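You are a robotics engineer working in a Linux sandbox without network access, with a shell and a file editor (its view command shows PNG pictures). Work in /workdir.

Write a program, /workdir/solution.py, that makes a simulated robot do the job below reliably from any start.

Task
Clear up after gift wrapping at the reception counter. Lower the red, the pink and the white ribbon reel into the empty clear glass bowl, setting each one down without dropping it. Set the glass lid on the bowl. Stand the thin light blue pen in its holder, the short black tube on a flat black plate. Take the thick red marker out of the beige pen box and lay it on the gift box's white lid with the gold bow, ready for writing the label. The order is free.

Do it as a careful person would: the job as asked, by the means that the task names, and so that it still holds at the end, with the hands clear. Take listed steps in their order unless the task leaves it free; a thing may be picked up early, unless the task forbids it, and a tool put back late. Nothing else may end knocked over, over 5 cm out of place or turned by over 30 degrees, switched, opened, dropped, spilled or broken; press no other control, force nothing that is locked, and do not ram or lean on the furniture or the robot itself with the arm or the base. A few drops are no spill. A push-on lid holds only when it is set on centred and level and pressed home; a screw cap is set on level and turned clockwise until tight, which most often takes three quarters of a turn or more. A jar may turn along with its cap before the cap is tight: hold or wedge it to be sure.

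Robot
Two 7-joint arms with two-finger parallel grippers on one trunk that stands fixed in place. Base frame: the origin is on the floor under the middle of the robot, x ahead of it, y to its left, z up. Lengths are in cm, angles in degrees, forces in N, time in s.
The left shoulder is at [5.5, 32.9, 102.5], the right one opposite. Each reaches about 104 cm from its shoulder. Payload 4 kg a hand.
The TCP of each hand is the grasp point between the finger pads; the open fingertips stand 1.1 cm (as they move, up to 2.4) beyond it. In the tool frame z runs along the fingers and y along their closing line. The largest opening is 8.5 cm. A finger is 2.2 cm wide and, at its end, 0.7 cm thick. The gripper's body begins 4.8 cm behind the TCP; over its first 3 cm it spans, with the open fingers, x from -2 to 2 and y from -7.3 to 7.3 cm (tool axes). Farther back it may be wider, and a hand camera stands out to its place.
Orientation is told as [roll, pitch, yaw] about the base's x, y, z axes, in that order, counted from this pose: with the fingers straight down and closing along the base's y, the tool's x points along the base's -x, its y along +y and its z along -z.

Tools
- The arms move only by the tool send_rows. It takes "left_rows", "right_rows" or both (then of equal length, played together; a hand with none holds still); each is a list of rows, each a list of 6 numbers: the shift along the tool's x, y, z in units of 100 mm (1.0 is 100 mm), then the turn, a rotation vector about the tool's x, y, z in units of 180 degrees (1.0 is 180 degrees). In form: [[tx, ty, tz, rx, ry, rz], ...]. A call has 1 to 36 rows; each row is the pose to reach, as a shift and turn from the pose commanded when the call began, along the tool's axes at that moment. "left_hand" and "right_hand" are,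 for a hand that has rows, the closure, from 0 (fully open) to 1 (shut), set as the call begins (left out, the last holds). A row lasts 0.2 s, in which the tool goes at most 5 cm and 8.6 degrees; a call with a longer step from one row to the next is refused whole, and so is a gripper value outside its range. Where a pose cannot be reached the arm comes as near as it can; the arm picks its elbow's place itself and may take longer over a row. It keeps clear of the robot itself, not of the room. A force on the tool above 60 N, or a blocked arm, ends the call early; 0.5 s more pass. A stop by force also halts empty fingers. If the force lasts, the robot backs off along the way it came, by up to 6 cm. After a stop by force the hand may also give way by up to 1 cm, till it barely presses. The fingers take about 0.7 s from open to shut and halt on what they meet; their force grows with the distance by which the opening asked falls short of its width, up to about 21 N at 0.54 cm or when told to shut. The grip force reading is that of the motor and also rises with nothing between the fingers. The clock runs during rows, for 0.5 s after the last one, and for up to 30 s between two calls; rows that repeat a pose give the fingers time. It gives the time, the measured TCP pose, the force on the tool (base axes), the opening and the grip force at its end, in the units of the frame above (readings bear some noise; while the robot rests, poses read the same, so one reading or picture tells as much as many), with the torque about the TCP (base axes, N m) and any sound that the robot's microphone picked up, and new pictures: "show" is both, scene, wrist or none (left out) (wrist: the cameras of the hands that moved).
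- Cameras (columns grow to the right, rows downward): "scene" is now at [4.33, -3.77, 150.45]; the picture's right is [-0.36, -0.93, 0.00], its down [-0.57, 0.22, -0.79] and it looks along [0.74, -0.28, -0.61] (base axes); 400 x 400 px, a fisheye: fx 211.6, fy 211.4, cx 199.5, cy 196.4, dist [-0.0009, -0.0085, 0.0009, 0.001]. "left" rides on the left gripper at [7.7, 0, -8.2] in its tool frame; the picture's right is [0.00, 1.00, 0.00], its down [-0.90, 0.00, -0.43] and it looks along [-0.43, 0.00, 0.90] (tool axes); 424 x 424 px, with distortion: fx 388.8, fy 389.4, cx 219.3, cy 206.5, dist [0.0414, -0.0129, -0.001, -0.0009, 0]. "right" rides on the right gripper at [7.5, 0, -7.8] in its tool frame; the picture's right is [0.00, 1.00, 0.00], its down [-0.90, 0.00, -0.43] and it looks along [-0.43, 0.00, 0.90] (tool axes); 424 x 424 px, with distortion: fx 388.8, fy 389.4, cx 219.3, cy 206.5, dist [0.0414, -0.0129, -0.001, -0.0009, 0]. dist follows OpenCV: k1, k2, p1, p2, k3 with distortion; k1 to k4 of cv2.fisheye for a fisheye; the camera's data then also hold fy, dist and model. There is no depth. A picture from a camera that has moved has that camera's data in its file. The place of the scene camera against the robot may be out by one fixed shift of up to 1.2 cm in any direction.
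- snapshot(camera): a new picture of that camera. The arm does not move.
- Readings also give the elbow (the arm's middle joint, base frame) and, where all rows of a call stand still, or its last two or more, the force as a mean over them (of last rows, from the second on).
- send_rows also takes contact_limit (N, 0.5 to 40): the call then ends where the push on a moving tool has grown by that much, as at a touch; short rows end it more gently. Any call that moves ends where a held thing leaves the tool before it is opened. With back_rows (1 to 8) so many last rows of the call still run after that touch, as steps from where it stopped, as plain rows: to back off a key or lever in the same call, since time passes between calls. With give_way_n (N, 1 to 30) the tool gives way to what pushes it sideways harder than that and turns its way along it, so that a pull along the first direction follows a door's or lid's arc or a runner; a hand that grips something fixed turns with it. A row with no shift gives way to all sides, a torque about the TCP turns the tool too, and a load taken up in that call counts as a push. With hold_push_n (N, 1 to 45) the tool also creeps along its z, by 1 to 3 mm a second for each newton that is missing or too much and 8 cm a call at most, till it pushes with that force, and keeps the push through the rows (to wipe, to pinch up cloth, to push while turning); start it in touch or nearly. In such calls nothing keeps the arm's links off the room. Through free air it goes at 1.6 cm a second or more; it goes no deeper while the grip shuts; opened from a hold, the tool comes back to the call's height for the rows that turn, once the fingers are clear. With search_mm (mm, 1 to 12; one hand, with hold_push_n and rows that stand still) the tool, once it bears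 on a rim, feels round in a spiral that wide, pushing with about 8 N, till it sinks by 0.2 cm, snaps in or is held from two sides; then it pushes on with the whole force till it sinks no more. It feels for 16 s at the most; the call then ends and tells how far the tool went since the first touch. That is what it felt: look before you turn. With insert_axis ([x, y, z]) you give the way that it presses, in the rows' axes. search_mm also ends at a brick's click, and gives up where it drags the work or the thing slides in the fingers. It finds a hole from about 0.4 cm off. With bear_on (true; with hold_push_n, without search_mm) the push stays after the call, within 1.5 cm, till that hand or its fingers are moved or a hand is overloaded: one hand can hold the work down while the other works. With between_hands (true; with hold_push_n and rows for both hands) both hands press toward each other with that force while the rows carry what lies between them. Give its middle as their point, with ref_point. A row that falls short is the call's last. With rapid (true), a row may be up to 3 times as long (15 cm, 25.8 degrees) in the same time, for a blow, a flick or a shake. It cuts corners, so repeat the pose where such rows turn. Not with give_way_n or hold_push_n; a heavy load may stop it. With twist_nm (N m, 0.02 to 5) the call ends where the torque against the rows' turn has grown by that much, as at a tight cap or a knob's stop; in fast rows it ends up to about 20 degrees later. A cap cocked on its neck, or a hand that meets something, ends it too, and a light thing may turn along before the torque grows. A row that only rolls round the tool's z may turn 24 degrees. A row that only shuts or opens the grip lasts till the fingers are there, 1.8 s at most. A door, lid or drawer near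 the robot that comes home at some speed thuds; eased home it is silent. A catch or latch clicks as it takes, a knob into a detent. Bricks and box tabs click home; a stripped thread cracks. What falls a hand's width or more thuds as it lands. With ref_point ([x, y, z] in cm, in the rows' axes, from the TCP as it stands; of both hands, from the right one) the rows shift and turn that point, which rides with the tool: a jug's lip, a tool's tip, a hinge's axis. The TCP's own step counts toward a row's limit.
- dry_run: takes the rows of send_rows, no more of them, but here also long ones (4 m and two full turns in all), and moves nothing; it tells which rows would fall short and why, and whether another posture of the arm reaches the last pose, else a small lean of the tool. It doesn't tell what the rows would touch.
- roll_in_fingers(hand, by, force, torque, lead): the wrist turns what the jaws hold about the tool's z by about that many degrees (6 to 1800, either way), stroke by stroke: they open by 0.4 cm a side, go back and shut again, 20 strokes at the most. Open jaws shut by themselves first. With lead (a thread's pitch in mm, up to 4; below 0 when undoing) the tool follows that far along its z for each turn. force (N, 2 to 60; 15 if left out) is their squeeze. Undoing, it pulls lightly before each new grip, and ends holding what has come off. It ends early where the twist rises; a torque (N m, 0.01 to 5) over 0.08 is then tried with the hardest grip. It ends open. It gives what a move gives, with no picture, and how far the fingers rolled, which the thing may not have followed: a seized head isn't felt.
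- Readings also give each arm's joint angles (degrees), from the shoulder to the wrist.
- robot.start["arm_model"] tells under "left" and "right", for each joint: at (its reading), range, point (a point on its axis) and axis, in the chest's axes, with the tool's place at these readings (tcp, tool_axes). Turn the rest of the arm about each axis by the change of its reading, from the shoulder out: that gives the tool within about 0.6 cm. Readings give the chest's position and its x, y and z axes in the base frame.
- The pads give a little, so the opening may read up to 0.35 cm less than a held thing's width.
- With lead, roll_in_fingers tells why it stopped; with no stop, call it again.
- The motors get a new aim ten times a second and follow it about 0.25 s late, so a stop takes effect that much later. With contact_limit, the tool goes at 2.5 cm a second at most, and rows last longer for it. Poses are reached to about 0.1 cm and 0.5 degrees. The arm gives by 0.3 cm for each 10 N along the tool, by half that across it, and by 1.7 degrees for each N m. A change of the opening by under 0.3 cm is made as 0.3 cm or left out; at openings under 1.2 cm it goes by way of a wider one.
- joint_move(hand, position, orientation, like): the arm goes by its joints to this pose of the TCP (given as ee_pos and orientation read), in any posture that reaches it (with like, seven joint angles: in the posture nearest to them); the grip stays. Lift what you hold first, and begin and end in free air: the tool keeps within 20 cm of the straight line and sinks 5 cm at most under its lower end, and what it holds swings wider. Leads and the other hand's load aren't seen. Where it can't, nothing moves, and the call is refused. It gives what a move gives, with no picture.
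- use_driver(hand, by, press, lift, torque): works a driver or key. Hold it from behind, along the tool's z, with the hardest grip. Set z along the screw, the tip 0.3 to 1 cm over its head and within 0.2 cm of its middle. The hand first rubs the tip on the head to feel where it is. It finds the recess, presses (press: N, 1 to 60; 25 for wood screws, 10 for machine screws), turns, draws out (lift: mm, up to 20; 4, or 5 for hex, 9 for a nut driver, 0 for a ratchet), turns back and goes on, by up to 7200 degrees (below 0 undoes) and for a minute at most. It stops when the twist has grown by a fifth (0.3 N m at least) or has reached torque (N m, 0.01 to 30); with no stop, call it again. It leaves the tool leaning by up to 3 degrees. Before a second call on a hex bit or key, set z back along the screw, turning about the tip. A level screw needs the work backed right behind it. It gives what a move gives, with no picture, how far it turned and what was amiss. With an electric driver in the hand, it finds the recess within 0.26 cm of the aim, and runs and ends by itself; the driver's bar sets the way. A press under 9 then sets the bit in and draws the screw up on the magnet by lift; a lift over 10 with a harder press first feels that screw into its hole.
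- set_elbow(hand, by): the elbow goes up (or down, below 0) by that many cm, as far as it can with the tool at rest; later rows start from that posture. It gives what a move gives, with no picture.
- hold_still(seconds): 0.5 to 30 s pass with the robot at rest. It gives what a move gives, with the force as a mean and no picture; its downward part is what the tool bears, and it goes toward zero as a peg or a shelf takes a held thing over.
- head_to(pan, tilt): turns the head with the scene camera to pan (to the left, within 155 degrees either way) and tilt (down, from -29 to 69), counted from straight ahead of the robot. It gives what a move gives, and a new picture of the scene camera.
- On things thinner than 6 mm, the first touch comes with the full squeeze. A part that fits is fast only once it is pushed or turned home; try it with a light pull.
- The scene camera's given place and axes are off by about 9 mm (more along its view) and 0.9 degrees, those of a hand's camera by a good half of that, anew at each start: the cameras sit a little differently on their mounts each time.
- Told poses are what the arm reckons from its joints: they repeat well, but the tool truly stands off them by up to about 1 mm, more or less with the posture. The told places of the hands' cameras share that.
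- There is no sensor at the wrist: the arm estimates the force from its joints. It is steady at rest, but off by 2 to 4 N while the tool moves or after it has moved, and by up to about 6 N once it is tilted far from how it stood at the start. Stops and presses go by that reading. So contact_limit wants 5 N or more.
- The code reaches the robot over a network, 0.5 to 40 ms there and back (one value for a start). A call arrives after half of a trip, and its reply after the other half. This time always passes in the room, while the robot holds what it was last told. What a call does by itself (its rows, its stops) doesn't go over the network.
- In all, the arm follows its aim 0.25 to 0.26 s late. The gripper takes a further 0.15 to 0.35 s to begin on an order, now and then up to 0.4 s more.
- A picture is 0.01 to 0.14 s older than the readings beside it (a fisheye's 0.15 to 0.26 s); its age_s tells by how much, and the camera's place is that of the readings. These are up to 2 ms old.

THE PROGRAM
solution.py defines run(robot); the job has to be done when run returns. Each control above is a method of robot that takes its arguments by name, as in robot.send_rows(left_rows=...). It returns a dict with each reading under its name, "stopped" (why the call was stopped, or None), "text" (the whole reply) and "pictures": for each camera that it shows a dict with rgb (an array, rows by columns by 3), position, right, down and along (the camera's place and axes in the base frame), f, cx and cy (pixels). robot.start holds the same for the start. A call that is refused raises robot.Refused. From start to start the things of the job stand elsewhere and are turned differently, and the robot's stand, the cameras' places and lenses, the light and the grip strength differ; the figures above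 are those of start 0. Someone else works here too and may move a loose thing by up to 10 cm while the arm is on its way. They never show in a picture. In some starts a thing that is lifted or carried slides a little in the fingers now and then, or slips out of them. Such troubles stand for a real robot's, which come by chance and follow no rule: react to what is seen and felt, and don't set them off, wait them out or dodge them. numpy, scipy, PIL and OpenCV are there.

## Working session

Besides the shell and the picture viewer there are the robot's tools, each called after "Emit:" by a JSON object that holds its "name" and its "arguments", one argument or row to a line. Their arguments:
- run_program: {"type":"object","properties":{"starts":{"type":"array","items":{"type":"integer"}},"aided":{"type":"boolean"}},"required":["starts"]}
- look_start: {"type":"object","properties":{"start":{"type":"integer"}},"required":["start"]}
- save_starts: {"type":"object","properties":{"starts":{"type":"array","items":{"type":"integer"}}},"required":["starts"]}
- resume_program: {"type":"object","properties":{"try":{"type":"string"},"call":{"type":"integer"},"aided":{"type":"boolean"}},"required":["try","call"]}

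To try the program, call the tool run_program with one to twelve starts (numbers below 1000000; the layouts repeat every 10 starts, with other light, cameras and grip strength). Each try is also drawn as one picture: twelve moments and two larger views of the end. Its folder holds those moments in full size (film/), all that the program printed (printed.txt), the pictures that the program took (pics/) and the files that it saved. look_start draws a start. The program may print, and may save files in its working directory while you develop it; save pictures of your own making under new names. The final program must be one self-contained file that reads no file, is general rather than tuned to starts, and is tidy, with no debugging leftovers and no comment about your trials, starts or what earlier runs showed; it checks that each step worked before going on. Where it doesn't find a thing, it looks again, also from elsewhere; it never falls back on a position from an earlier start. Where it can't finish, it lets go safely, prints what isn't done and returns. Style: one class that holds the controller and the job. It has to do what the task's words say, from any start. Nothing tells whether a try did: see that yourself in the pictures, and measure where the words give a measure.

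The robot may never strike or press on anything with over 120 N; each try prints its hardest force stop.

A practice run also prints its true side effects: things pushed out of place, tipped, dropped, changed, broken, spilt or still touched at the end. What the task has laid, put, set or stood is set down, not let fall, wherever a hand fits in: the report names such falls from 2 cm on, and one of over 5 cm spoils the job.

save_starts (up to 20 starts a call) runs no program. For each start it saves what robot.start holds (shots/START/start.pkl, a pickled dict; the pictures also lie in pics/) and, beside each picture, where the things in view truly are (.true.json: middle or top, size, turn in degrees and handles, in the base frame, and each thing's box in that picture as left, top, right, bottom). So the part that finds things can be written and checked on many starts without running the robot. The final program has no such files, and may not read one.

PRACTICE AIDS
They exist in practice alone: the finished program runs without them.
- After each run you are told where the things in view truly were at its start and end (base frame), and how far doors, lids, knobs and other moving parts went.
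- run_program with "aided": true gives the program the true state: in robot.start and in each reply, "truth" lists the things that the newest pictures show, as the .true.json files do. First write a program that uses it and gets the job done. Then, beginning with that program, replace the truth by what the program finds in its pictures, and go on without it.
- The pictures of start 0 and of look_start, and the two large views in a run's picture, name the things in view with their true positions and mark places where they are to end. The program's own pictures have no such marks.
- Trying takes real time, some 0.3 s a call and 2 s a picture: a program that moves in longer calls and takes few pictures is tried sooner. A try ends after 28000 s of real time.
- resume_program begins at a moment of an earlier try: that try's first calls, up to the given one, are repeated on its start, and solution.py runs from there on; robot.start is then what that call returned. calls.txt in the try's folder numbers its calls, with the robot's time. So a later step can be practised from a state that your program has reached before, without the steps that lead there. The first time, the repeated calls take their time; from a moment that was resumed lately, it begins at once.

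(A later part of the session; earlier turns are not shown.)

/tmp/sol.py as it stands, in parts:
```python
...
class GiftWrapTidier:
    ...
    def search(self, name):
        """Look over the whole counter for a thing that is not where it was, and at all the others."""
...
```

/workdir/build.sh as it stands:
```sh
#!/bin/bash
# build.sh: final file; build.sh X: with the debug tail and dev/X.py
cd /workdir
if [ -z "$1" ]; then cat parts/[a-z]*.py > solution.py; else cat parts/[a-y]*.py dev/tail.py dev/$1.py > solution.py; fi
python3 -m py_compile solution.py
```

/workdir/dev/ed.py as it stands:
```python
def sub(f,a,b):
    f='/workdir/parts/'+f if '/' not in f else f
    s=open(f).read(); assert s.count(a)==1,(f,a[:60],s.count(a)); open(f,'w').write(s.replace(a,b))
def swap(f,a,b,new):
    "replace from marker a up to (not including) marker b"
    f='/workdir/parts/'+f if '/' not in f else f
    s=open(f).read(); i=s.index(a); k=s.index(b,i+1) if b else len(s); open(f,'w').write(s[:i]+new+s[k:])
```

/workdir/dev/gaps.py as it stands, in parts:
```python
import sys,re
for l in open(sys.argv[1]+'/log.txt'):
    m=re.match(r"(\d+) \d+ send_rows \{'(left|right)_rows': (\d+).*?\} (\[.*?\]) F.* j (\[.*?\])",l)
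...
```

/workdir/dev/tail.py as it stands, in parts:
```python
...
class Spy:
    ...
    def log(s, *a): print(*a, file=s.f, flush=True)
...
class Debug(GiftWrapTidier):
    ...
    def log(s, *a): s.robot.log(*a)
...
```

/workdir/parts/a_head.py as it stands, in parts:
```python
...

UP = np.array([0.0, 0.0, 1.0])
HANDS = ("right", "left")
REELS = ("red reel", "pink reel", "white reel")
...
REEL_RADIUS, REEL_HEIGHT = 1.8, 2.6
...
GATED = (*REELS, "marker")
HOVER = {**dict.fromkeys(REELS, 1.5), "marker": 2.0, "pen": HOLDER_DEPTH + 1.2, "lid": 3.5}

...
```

```bash
cd /workdir; python3 - <<'EOF'
import sys; sys.path.insert(0,'dev')
from ed import *
sub('a_head.py','dict.fromkeys(REELS, 1.5), "marker": 2.0','dict.fromkeys(REELS, REEL_HEIGHT + 0.6), "marker": 2.0')
EOF
(python3 dev/p1.py 20,21,22,23,24 'red reel,pink reel,white reel' > /tmp/a.txt 2>&1 &) ; sleep 3; python3 dev/p1.py 25,26,27,28,29 'red reel,pink reel,white reel' > /tmp/b.txt 2>&1; sleep 8; cat /tmp/a.txt /tmp/b.txt | sed 's/([-0-9,]*) ([-0-9,]*)//g';  ./build.sh full
```

```text
 20 [ 67.  -11.6] [70.9 23.8]  red r   1.23 1.00;  pink r   1.21 0.92;  white r   0.82 0.58;
 21 [ 70.9 -11.1] [56.4 10.9]  red r   1.23 0.59;  pink r   1.23 0.57;  white r   1.24 0.54;
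 22 [ 72.  -11.6] [60.1  8.6]  red r   1.23 0.59;  pink r   1.23 0.57;  white r   1.21 0.54;
 23 [ 72.  -11.6] [58.5 -3.9]  red r   1.23 0.59;  pink r   1.23 0.57;  white r   1.24 0.54;
 24 [ 75.7 -12. ] [86.6 22.2]  red r   1.23 0.42;  pink r   1.23 0.48;  white l RELAY  0.18 0.19;  white r   1.23 0.46;
 25 [ 67.  -11.6] [73.8 21.5]  red r   1.23 1.00;  pink r   0.26 0.27;  white r   0.28 0.30;
 26 [ 67.  -11.6] [53.  -6.6]  red r   1.23 1.00;  pink r   1.21 0.92;  white r   1.24 1.25;
 27 [ 67.  -16.6] [60.9 21. ]  red r   1.24 1.04;  pink r   1.23 0.95;  white r   1.23 0.96;
 28 [ 72.  -11.6] [71.5 24.8]  red r   1.23 0.59;  pink r   1.23 0.57;  white l RELAY  1.23 0.59;  white r   1.24 0.54;
 29 [ 70.6 -10.7] [76.8 22.7]  red r   1.23 0.63;  pink r   1.24 0.59;  white l RELAY  1.02 1.13;  white r   1.23 1.07;
```

Emit:
{"name": "run_program", "arguments": {
  "starts": [34,38,35,31],
  "aided": true
}}

```text
start 34: the program ran to its end; ended at 827 s after 354 calls; force stops 0; side effects: none; picture: runs/013_start34/film.png
truly, at the start (base frame, cm): ribbon spool middle [58.0, -10.4, 101.3], turned 4.0 degrees; crystal bowl middle [75.7, -12.0, 103.8], turned -177.0 degrees; ribbon spool middle [62.9, -21.1, 101.3], turned -28.0 degrees; ribbon spool middle [86.6, 22.2, 101.3], turned 156.0 degrees; crystal lid middle [78.0, 9.0, 105.0], turned -90.0 degrees; desk pen middle [63.0, -4.8, 100.5], turned 0.0 degrees; gift box lid middle [68.5, -46.4, 105.7], turned -85.0 degrees; ball timer top middle [64.0, -31.2, 105.8], turned to 0.0 degrees (shut 0.0, open 330.0); red ball timer middle [64.0, -31.2, 102.0], turned -90.0 degrees
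truly, at the end (base frame, cm): ribbon spool middle [76.8, -12.0, 101.8], turned 4.0 degrees; crystal bowl middle [75.7, -12.0, 103.8], turned -177.0 degrees; ribbon spool middle [79.8, -14.9, 101.8], turned -18.0 degrees; ribbon spool middle [78.6, -8.0, 101.8], turned 76.0 degrees; crystal lid middle [75.3, -12.1, 112.5], turned -105.0 degrees; desk pen middle [78.5, -26.1, 110.0], turned -148.0 degrees; penstand top [78.6, -26.5, 101.2], turned 102.0 degrees; marker pen middle [68.3, -46.4, 108.9], turned 30.0 degrees; gift box lid middle [68.8, -46.2, 105.7], turned -86.0 degrees; ball timer top middle [64.0, -31.2, 105.8], turned to 0.0 degrees (shut 0.0, open 330.0); red ball timer middle [64.0, -31.2, 102.0], turned -90.0 degrees; chocolate gift box middle [68.7, -46.2, 102.5], turned -86.0 degrees
truly, parts that move: ball timer top turns from 0 (shut) to 330 (open) degrees: 0 at the start, 0 to 0 on the way, 0 at the end
white reel: no grasp takes the white reel to its place
white reel: no grasp takes the white reel to its place
pen: the pen is not seen in the fingers
pen: there is no free way for the left hand
All done.

start 38: the program ran to its end; ended at 3384 s after 1520 calls; force stops 0; side effects: none; picture: runs/013_start38/film.png
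truly, at the start (base frame, cm): ribbon spool middle [59.5, -13.0, 101.3], turned -90.0 degrees; crystal bowl middle [72.0, -11.6, 103.8], turned -90.0 degrees; ribbon spool middle [61.0, -22.0, 101.3], turned -90.0 degrees; ribbon spool middle [71.5, 24.8, 101.3], turned -152.0 degrees; crystal lid middle [78.0, 9.0, 105.0], turned -90.0 degrees; desk pen middle [63.0, -4.8, 100.5], turned 0.0 degrees; penstand top [81.6, -26.2, 101.2], turned 134.0 degrees; gift box lid middle [68.5, -46.4, 105.7], turned -85.0 degrees; ball timer top middle [64.0, -31.2, 105.8], turned to 0.0 degrees (shut 0.0, open 330.0); red ball timer middle [64.0, -31.2, 102.0], turned -90.0 degrees
truly, at the end (base frame, cm): ribbon spool middle [75.5, -12.9, 101.8], turned -105.0 degrees; crystal bowl middle [72.0, -11.6, 103.8], turned -90.0 degrees; ribbon spool middle [74.8, -7.5, 101.8], turned -5.0 degrees; ribbon spool middle [70.6, -11.6, 101.8], turned 38.0 degrees; crystal lid middle [71.7, -11.5, 112.5], turned -105.0 degrees; penstand top [81.6, -26.2, 101.2], turned 134.0 degrees; marker pen middle [68.2, -46.4, 108.9], turned 135.0 degrees; gift box lid middle [68.5, -46.4, 105.7], turned -85.0 degrees; ball timer top middle [64.0, -31.2, 105.8], turned to 0.0 degrees (shut 0.0, open 330.0); red ball timer middle [64.0, -31.2, 102.0], turned -90.0 degrees; chocolate gift box middle [68.5, -46.4, 102.5], turned -85.0 degrees
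truly, parts that move: ball timer top turns from 0 (shut) to 330 (open) degrees: 0 at the start, 0 to 0 on the way, 0 at the end
white reel: no grasp takes the white reel to its place
pen: the pen is not seen in the fingers
pen: the pen is not seen in the fingers
pen: the pen is nowhere to be seen
pen: the pen is nowhere to be seen
pen: the pen is nowhere to be seen
pen: the pen is nowhere to be seen
pen: the pen is nowhere to be seen
pen: the pen is nowhere to be seen
pen: the pen is nowhere to be seen
pen: the pen is nowhere to be seen
pen: the pen is nowhere to be seen
pen: the pen is nowhere to be seen
pen: the pen is nowhere to be seen
pen: the pen is nowhere to be seen
pen: the pen is nowhere to be seen
pen: the pen is nowhere to be seen
pen: the pen is nowhere to be seen
Not done: pen

start 35: the program ran to its end; ended at 864 s after 356 calls; force stops 0; side effects: none; picture: runs/013_start35/film.png
truly, at the start (base frame, cm): ribbon spool middle [53.4, -9.0, 101.3], turned -172.0 degrees; crystal bowl middle [67.0, -11.6, 103.8], turned -90.0 degrees; ribbon spool middle [68.5, -24.5, 101.3], turned 0.0 degrees; ribbon spool middle [73.8, 21.5, 101.3], turned 67.0 degrees; crystal lid middle [73.0, 9.0, 105.0], turned -90.0 degrees; desk pen middle [58.0, -4.8, 100.5], turned 0.0 degrees; penstand top [75.7, -27.0, 101.2], turned 18.0 degrees; marker pen middle [75.5, -37.3, 108.6], turned -90.0 degrees; gift box lid middle [63.5, -46.3, 105.7], turned -85.0 degrees; appointment folder middle [79.0, 40.5, 110.2], turned -16.0 degrees; style book middle [81.0, 46.1, 103.3], turned -23.0 degrees; style book middle [81.0, 46.5, 101.1], turned -28.0 degrees; ball timer top middle [59.0, -31.2, 105.8], turned to 0.0 degrees (shut 0.0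, open 330.0); red ball timer middle [59.0, -31.2, 102.0], turned -90.0 degrees
truly, at the end (base frame, cm): ribbon spool middle [69.8, -14.1, 101.8], turned 143.0 degrees; crystal bowl middle [67.0, -11.6, 103.8], turned -90.0 degrees; ribbon spool middle [68.7, -8.5, 101.8], turned 59.0 degrees; ribbon spool middle [65.7, -11.6, 101.8], turned -48.0 degrees; crystal lid middle [66.7, -11.6, 112.5], turned -100.0 degrees; desk pen middle [76.4, -27.4, 109.9], turned -150.0 degrees; penstand top [75.6, -26.9, 101.2], turned 18.0 degrees; marker pen middle [63.4, -46.3, 108.9], turned 60.0 degrees; gift box lid middle [63.2, -46.6, 105.7], turned -84.0 degrees; ball timer top middle [59.0, -31.2, 105.8], turned to 0.0 degrees (shut 0.0, open 330.0); red ball timer middle [59.0, -31.2, 102.0], turned -90.0 degrees; chocolate gift box middle [63.3, -46.5, 102.5], turned -84.0 degrees; magazine middle [78.0, 40.5, 109.0], turned -15.0 degrees; appointment folder middle [79.0, 40.5, 110.2], turned -16.0 degrees; marker pen middle [78.0, -34.8, 108.9], turned -90.0 degrees; magazine middle [79.0, 42.5, 108.3], turned -24.0 degrees
truly, parts that move: ball timer top turns from 0 (shut) to 330 (open) degrees: 0 at the start, 0 to 0 on the way, 0 at the end
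pink reel: the bowl does not stay in its place
white reel: no grasp takes the white reel to its place
All done.

start 31: the program ran to its end; ended at 794 s after 358 calls; force stops 0; side effects: none; picture: runs/013_start31/film.png
truly, at the start (base frame, cm): ribbon spool middle [53.6, -12.5, 101.3], turned -133.0 degrees; crystal bowl middle [70.9, -11.1, 103.8], turned 169.0 degrees; ribbon spool middle [56.0, -22.0, 101.3], turned -90.0 degrees; ribbon spool middle [56.4, 10.9, 101.3], turned -21.0 degrees; crystal lid middle [73.0, 9.0, 105.0], turned -90.0 degrees; desk pen middle [58.0, -4.8, 100.5], turned 0.0 degrees; penstand top [71.0, -26.5, 101.2], turned -90.0 degrees; gift box lid middle [63.5, -46.4, 105.7], turned -85.0 degrees; ball timer top middle [59.0, -31.2, 105.8], turned to 0.0 degrees (shut 0.0, open 330.0); red ball timer middle [59.0, -31.2, 102.0], turned -90.0 degrees; magazine middle [78.0, 40.5, 109.0], turned -15.0 degrees; appointment folder middle [79.0, 40.5, 110.2], turned -16.0 degrees; magazine middle [79.0, 42.5, 108.3], turned -24.0 degrees; magazine middle [80.0, 44.5, 107.6], turned -15.0 degrees
truly, at the end (base frame, cm): ribbon spool middle [74.5, -12.5, 101.8], turned -148.0 degrees; crystal bowl middle [70.9, -11.1, 103.8], turned 169.0 degrees; ribbon spool middle [69.4, -11.1, 101.8], turned -9.0 degrees; ribbon spool middle [72.4, -6.3, 101.8], turned 55.0 degrees; crystal lid middle [70.9, -11.1, 112.5], turned -100.0 degrees; desk pen middle [71.1, -26.3, 110.0], turned -119.0 degrees; penstand top [71.0, -26.4, 101.2], turned -90.0 degrees; marker pen middle [63.4, -46.3, 108.9], turned 45.0 degrees; gift box lid middle [63.5, -46.4, 105.7], turned -85.0 degrees; ball timer top middle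 [59.0, -31.2, 105.8], turned to 0.0 degrees (shut 0.0, open 330.0); red ball timer middle [59.0, -31.2, 102.0], turned -90.0 degrees; chocolate gift box middle [63.5, -46.4, 102.5], turned -85.0 degrees; magazine middle [78.0, 40.5, 109.0], turned -15.0 degrees; appointment folder middle [79.0, 40.5, 110.2], turned -16.0 degrees; marker pen middle [78.0, -34.8, 108.9], turned -90.0 degrees; magazine middle [79.0, 42.5, 108.3], turned -24.0 degrees
truly, parts that move: ball timer top turns from 0 (shut) to 330 (open) degrees: 0 at the start, 0 to 0 on the way, 0 at the end
pen: the pen is not seen in the fingers
All done.
```

```bash
cd /workdir; cat > dev/lg.sh <<'EOF'
#!/bin/bash
# brief log: lg.sh DIR [from-pattern] [to-pattern] ; shot numbers are put before each find
python3 - "$@" <<'EOT'
import sys,re
L=open(sys.argv[1]+'/log.txt').read().split('\n'); on=False; shot=0; out=[]
a=sys.argv[2] if len(sys.argv)>2 else 'STATE'; b=sys.argv[3] if len(sys.argv)>3 else 'zzzz'
for l in L:
    m=re.match(r'   shot (\d+)',l)
    if m: shot=int(m[1]); continue
    if not on and re.search(a,l): on=True
    elif on and re.search(b,l): break
    if not on or not l: continue
    if re.match(r'\d+ (snapshot|\d+ set_elbow)',l) or re.match(r'\d+ \d+ (send_rows|joint_move).*\] $',l) or l.endswith('CONTACT') and "'contact_limit': 6" in l: continue
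    if re.match(r'   find \D+ (13|26|39|1[0-9]|2[0-9]|3[0-9]) \(',l): continue
    l=l.replace('[0.0, 0.0, 1.0]','up').replace('   find','  #%d'%shot).replace(', ',',')
    l=re.sub(r"\[\('desk pen.*",lambda m:re.sub(r"'desk pen ?","",m[0]),l)
    out.append(l[:170])
print('\n'.join(out))
EOT
EOF
dev/lg.sh runs/013_start34 | head -120; for s in 34 38 35 31; do tail -1 runs/013_start$s/log.txt; done
```

```text
STATE 32
PLAN red reel right final (az0 t25 s0) -> (az0 t25 s0) [76.9,-12.0,101.8] e 1.23 0.42 5s
  #13 red reel 1 ([58.04,-10.4,101.28],up) [1.0]
   grip 3.47
  #14 bowl 1 ([75.77,-12.03,99.98],up) [0.39]
   touch -0.05
  #15 red reel 1 ([76.87,-12.05,101.78],up) [1.0]
STATE 47
PLAN pink reel right final (az-40 t35 s-0) -> (az-30 t35 s-0) [79.8,-15.0,101.8] e 1.23 0.55 2s
  #16 pink reel 1 ([62.95,-21.13,101.28],up) [0.97]
   grip 3.52
  #17 bowl 1 ([75.73,-12.01,99.98],up) [0.38]
   touch 0.05
  #18 pink reel 1 ([79.86,-14.94,101.78],up) [0.78]
STATE 63
MISHAP white reel RuntimeError: no grasp takes the white reel to its place ['plan','plan']
PLAN white reel left RELAY (az35 t45 s-0) -> (az15 t45 s0) [68.0,22.5,101.3] e 0.11 0.11 3s
  #32 white reel 1 ([86.64,22.17,101.28],up) [0.94]
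   grip 3.56
   touch 0.04
  #33 white reel 1 ([67.95,22.42,101.28],up) [1.0]
PLAN white reel left RELAY (az20 t20 s-0) -> (az-60 t20 s-0) [68.0,0.0,101.3] e 1.24 0.61 4s
  #34 white reel 1 ([68.01,22.45,101.28],up) [1.0]
   grip 3.52
   touch 0.05
  #35 white reel 1 ([67.9,0.13,101.28],up) [1.0]
PLAN white reel left RELAY (az0 t30 s0) -> (az-45 t30 s-0) [63.0,-20.0,101.3] e 1.23 0.61 4s
  #36 white reel 1 ([67.93,-0.0,101.28],up) [1.0]
   grip 3.45
   touch -0.01
  #37 white reel 1 ([62.99,-20.01,101.28],up) [1.0]
MISHAP white reel RuntimeError: no grasp takes the white reel to its place ['plan','plan']
PLAN white reel right final (az-5 t35 s0) -> (az60 t35 s0) [78.7,-8.0,101.8] e 1.21 0.55 2s
  #51 white reel 1 ([63.09,-20.05,101.28],up) [1.0]
   grip 3.45
   elbow 17.0 5.4
  #52 bowl 1 ([75.73,-12.05,99.98],up) [0.35]
   touch 0.02
  #53 white reel 1 ([78.68,-8.02,101.78],up) [0.81]
STATE 187
PLAN marker right final (az20 t60 s0) -> (az-60 t30 s180) [68.5,-46.5,108.9] e 0.75 0.73 1s
  #54 marker 1 ([80.48,-37.31,108.49],up) [0.0,5.5]
   grip 1.79
  #55 gift box 1 ([68.49,-46.39,105.28],up) [0.7]
   touch 0.06
  #57 marker 2 ([68.34,-46.47,108.95],[-0.5,0.86,0.0]) [5.0,29.0]
STATE 207
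PLAN pen right final (az-90 t0 s180) -> (az-60 t90 s0) [78.7,-26.6,109.9] e 0.54 0.58 0s
  #58 pen 1 ([59.9,-14.22,100.48],[0.0,1.0,0.0]) [1.0,10.5]
   touch -0.21
   grip 0.99
   elbow 11.1 3.8
  #58 pen 0 None [0.0,0.0]
MISHAP pen RuntimeError: the pen is not seen in the fingers ['put_down','start_pen','aim_pen','sight_pen','sight_pen']
MISHAP pen RuntimeError: there is no free way for the left hand ['replan','inspect','observe','travel','route']
   elbow 8.0 4.5
   touch -0.09
  #60 pen 2 ([65.5,-24.94,100.48],[-0.87,0.5,0.0]) [5.0,21.0]
PLAN pen right final (az-30 t20 s-180) -> (az60 t70 s-0) [78.7,-26.6,109.9] e 1.15 1.30 0s
  #74 pen 1 ([65.43,-24.95,100.48],[-0.86,0.5,0.0]) [1.0,10.5]
   touch -0.21
   grip 0.99
   elbow 7.3 3.5
   elbow 8.2 3.2
  #76 pen 2 ([78.69,-26.73,114.45],[0.01,0.02,1.0]) [0.0,18.5]
   sight [78.67,-26.69,114.48] 0.3 tilt 0.9 [(',[78.6,-26.8,114.7],179),(stand',[78.6,-26.5,102.4],0)]
  #76 holder 2 ([78.6,-26.47,104.78],up) [1.13,0.92]
   touch None
   touch -0.18
   elbow 14.8 4.6
  #78 pen 2 ([78.49,-26.49,109.89],[0.01,-0.02,1.0]) [0.0,20.28]
   sight [78.53,-26.56,109.9] 0.12 tilt 0.1 [(',[78.5,-26.5,110.0],180),(stand',[78.6,-26.5,102.4],0)]
  #80 pen 2 ([78.54,-26.09,109.93],[0.0,0.05,1.0]) [1.0,21.0]
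  #82 bowl 2 ([75.76,-12.08,99.98],up) [0.38]
  #82 red reel 2 ([76.91,-12.12,101.78],up) [0.99]
  #82 pink reel 2 ([79.86,-15.0,101.78],up) [0.95]
  #82 white reel 2 ([78.67,-8.08,101.78],up) [0.92]
STATE 313
PLAN lid right final (az15 t45 s0) -> (az0 t45 s0) [75.8,-12.1,107.5] e 1.30 1.47 1s
  #83 lid 1 ([78.51,9.06,99.98],up) [0.25,0.06]
   grip 3.04
   elbow 11.3 7.7
  #85 bowl 2 ([75.52,-12.07,99.98],up) [0.24]
   touch 0.01
  #87 lid 2 ([75.84,-12.09,107.48],up) [0.19,0.07,0.25,0.11]
  #89 pen 2 ([78.51,-26.11,109.99],[-0.0,0.05,1.0]) [1.0,21.0]
   elbow 8.1 5.1
  #91 marker 2 ([68.34,-46.5,108.94],[-0.5,0.87,0.0]) [5.0,33.0]
  #91 gift box 2 ([68.78,-46.32,105.28],up) [0.8]
   elbow 10.6 6.5
END real 1447s sim 827s calls 354 shots 92
END real 1447s sim 827s calls 354 shots 92
END real 5974s sim 3384s calls 1520 shots 565
END real 1499s sim 864s calls 356 shots 95
END real 1361s sim 794s calls 358 shots 99
```

```bash
cd /workdir; wc -l parts/*.py; cat build.sh; ls runs | tail -8; ls runs/013_start38 | head -30
```

```text
  432 parts/a_head.py
  233 parts/b_motion.py
  240 parts/c_vision.py
  286 parts/d_find.py
  178 parts/e_plan.py
  343 parts/f_job.py
    4 parts/z_run.py
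 1716 total
#!/bin/bash
# build.sh: final file; build.sh X: with the debug tail and dev/X.py
cd /workdir
if [ -z "$1" ]; then cat parts/[a-z]*.py > solution.py; else cat parts/[a-y]*.py dev/tail.py dev/$1.py > solution.py; fi
python3 -m py_compile solution.py
009_start20
010_start20
011_start20
012_start20
013_start31
013_start34
013_start35
013_start38
calls.txt
film
film.png
log.txt
pics
printed.txt
solution.py
state_1001.pkl
state_1012.pkl
state_131.pkl
state_150.pkl
state_1507.pkl
state_32.pkl
state_47.pkl
state_471.pkl
state_507.pkl
state_65.pkl
sv.pkl
```

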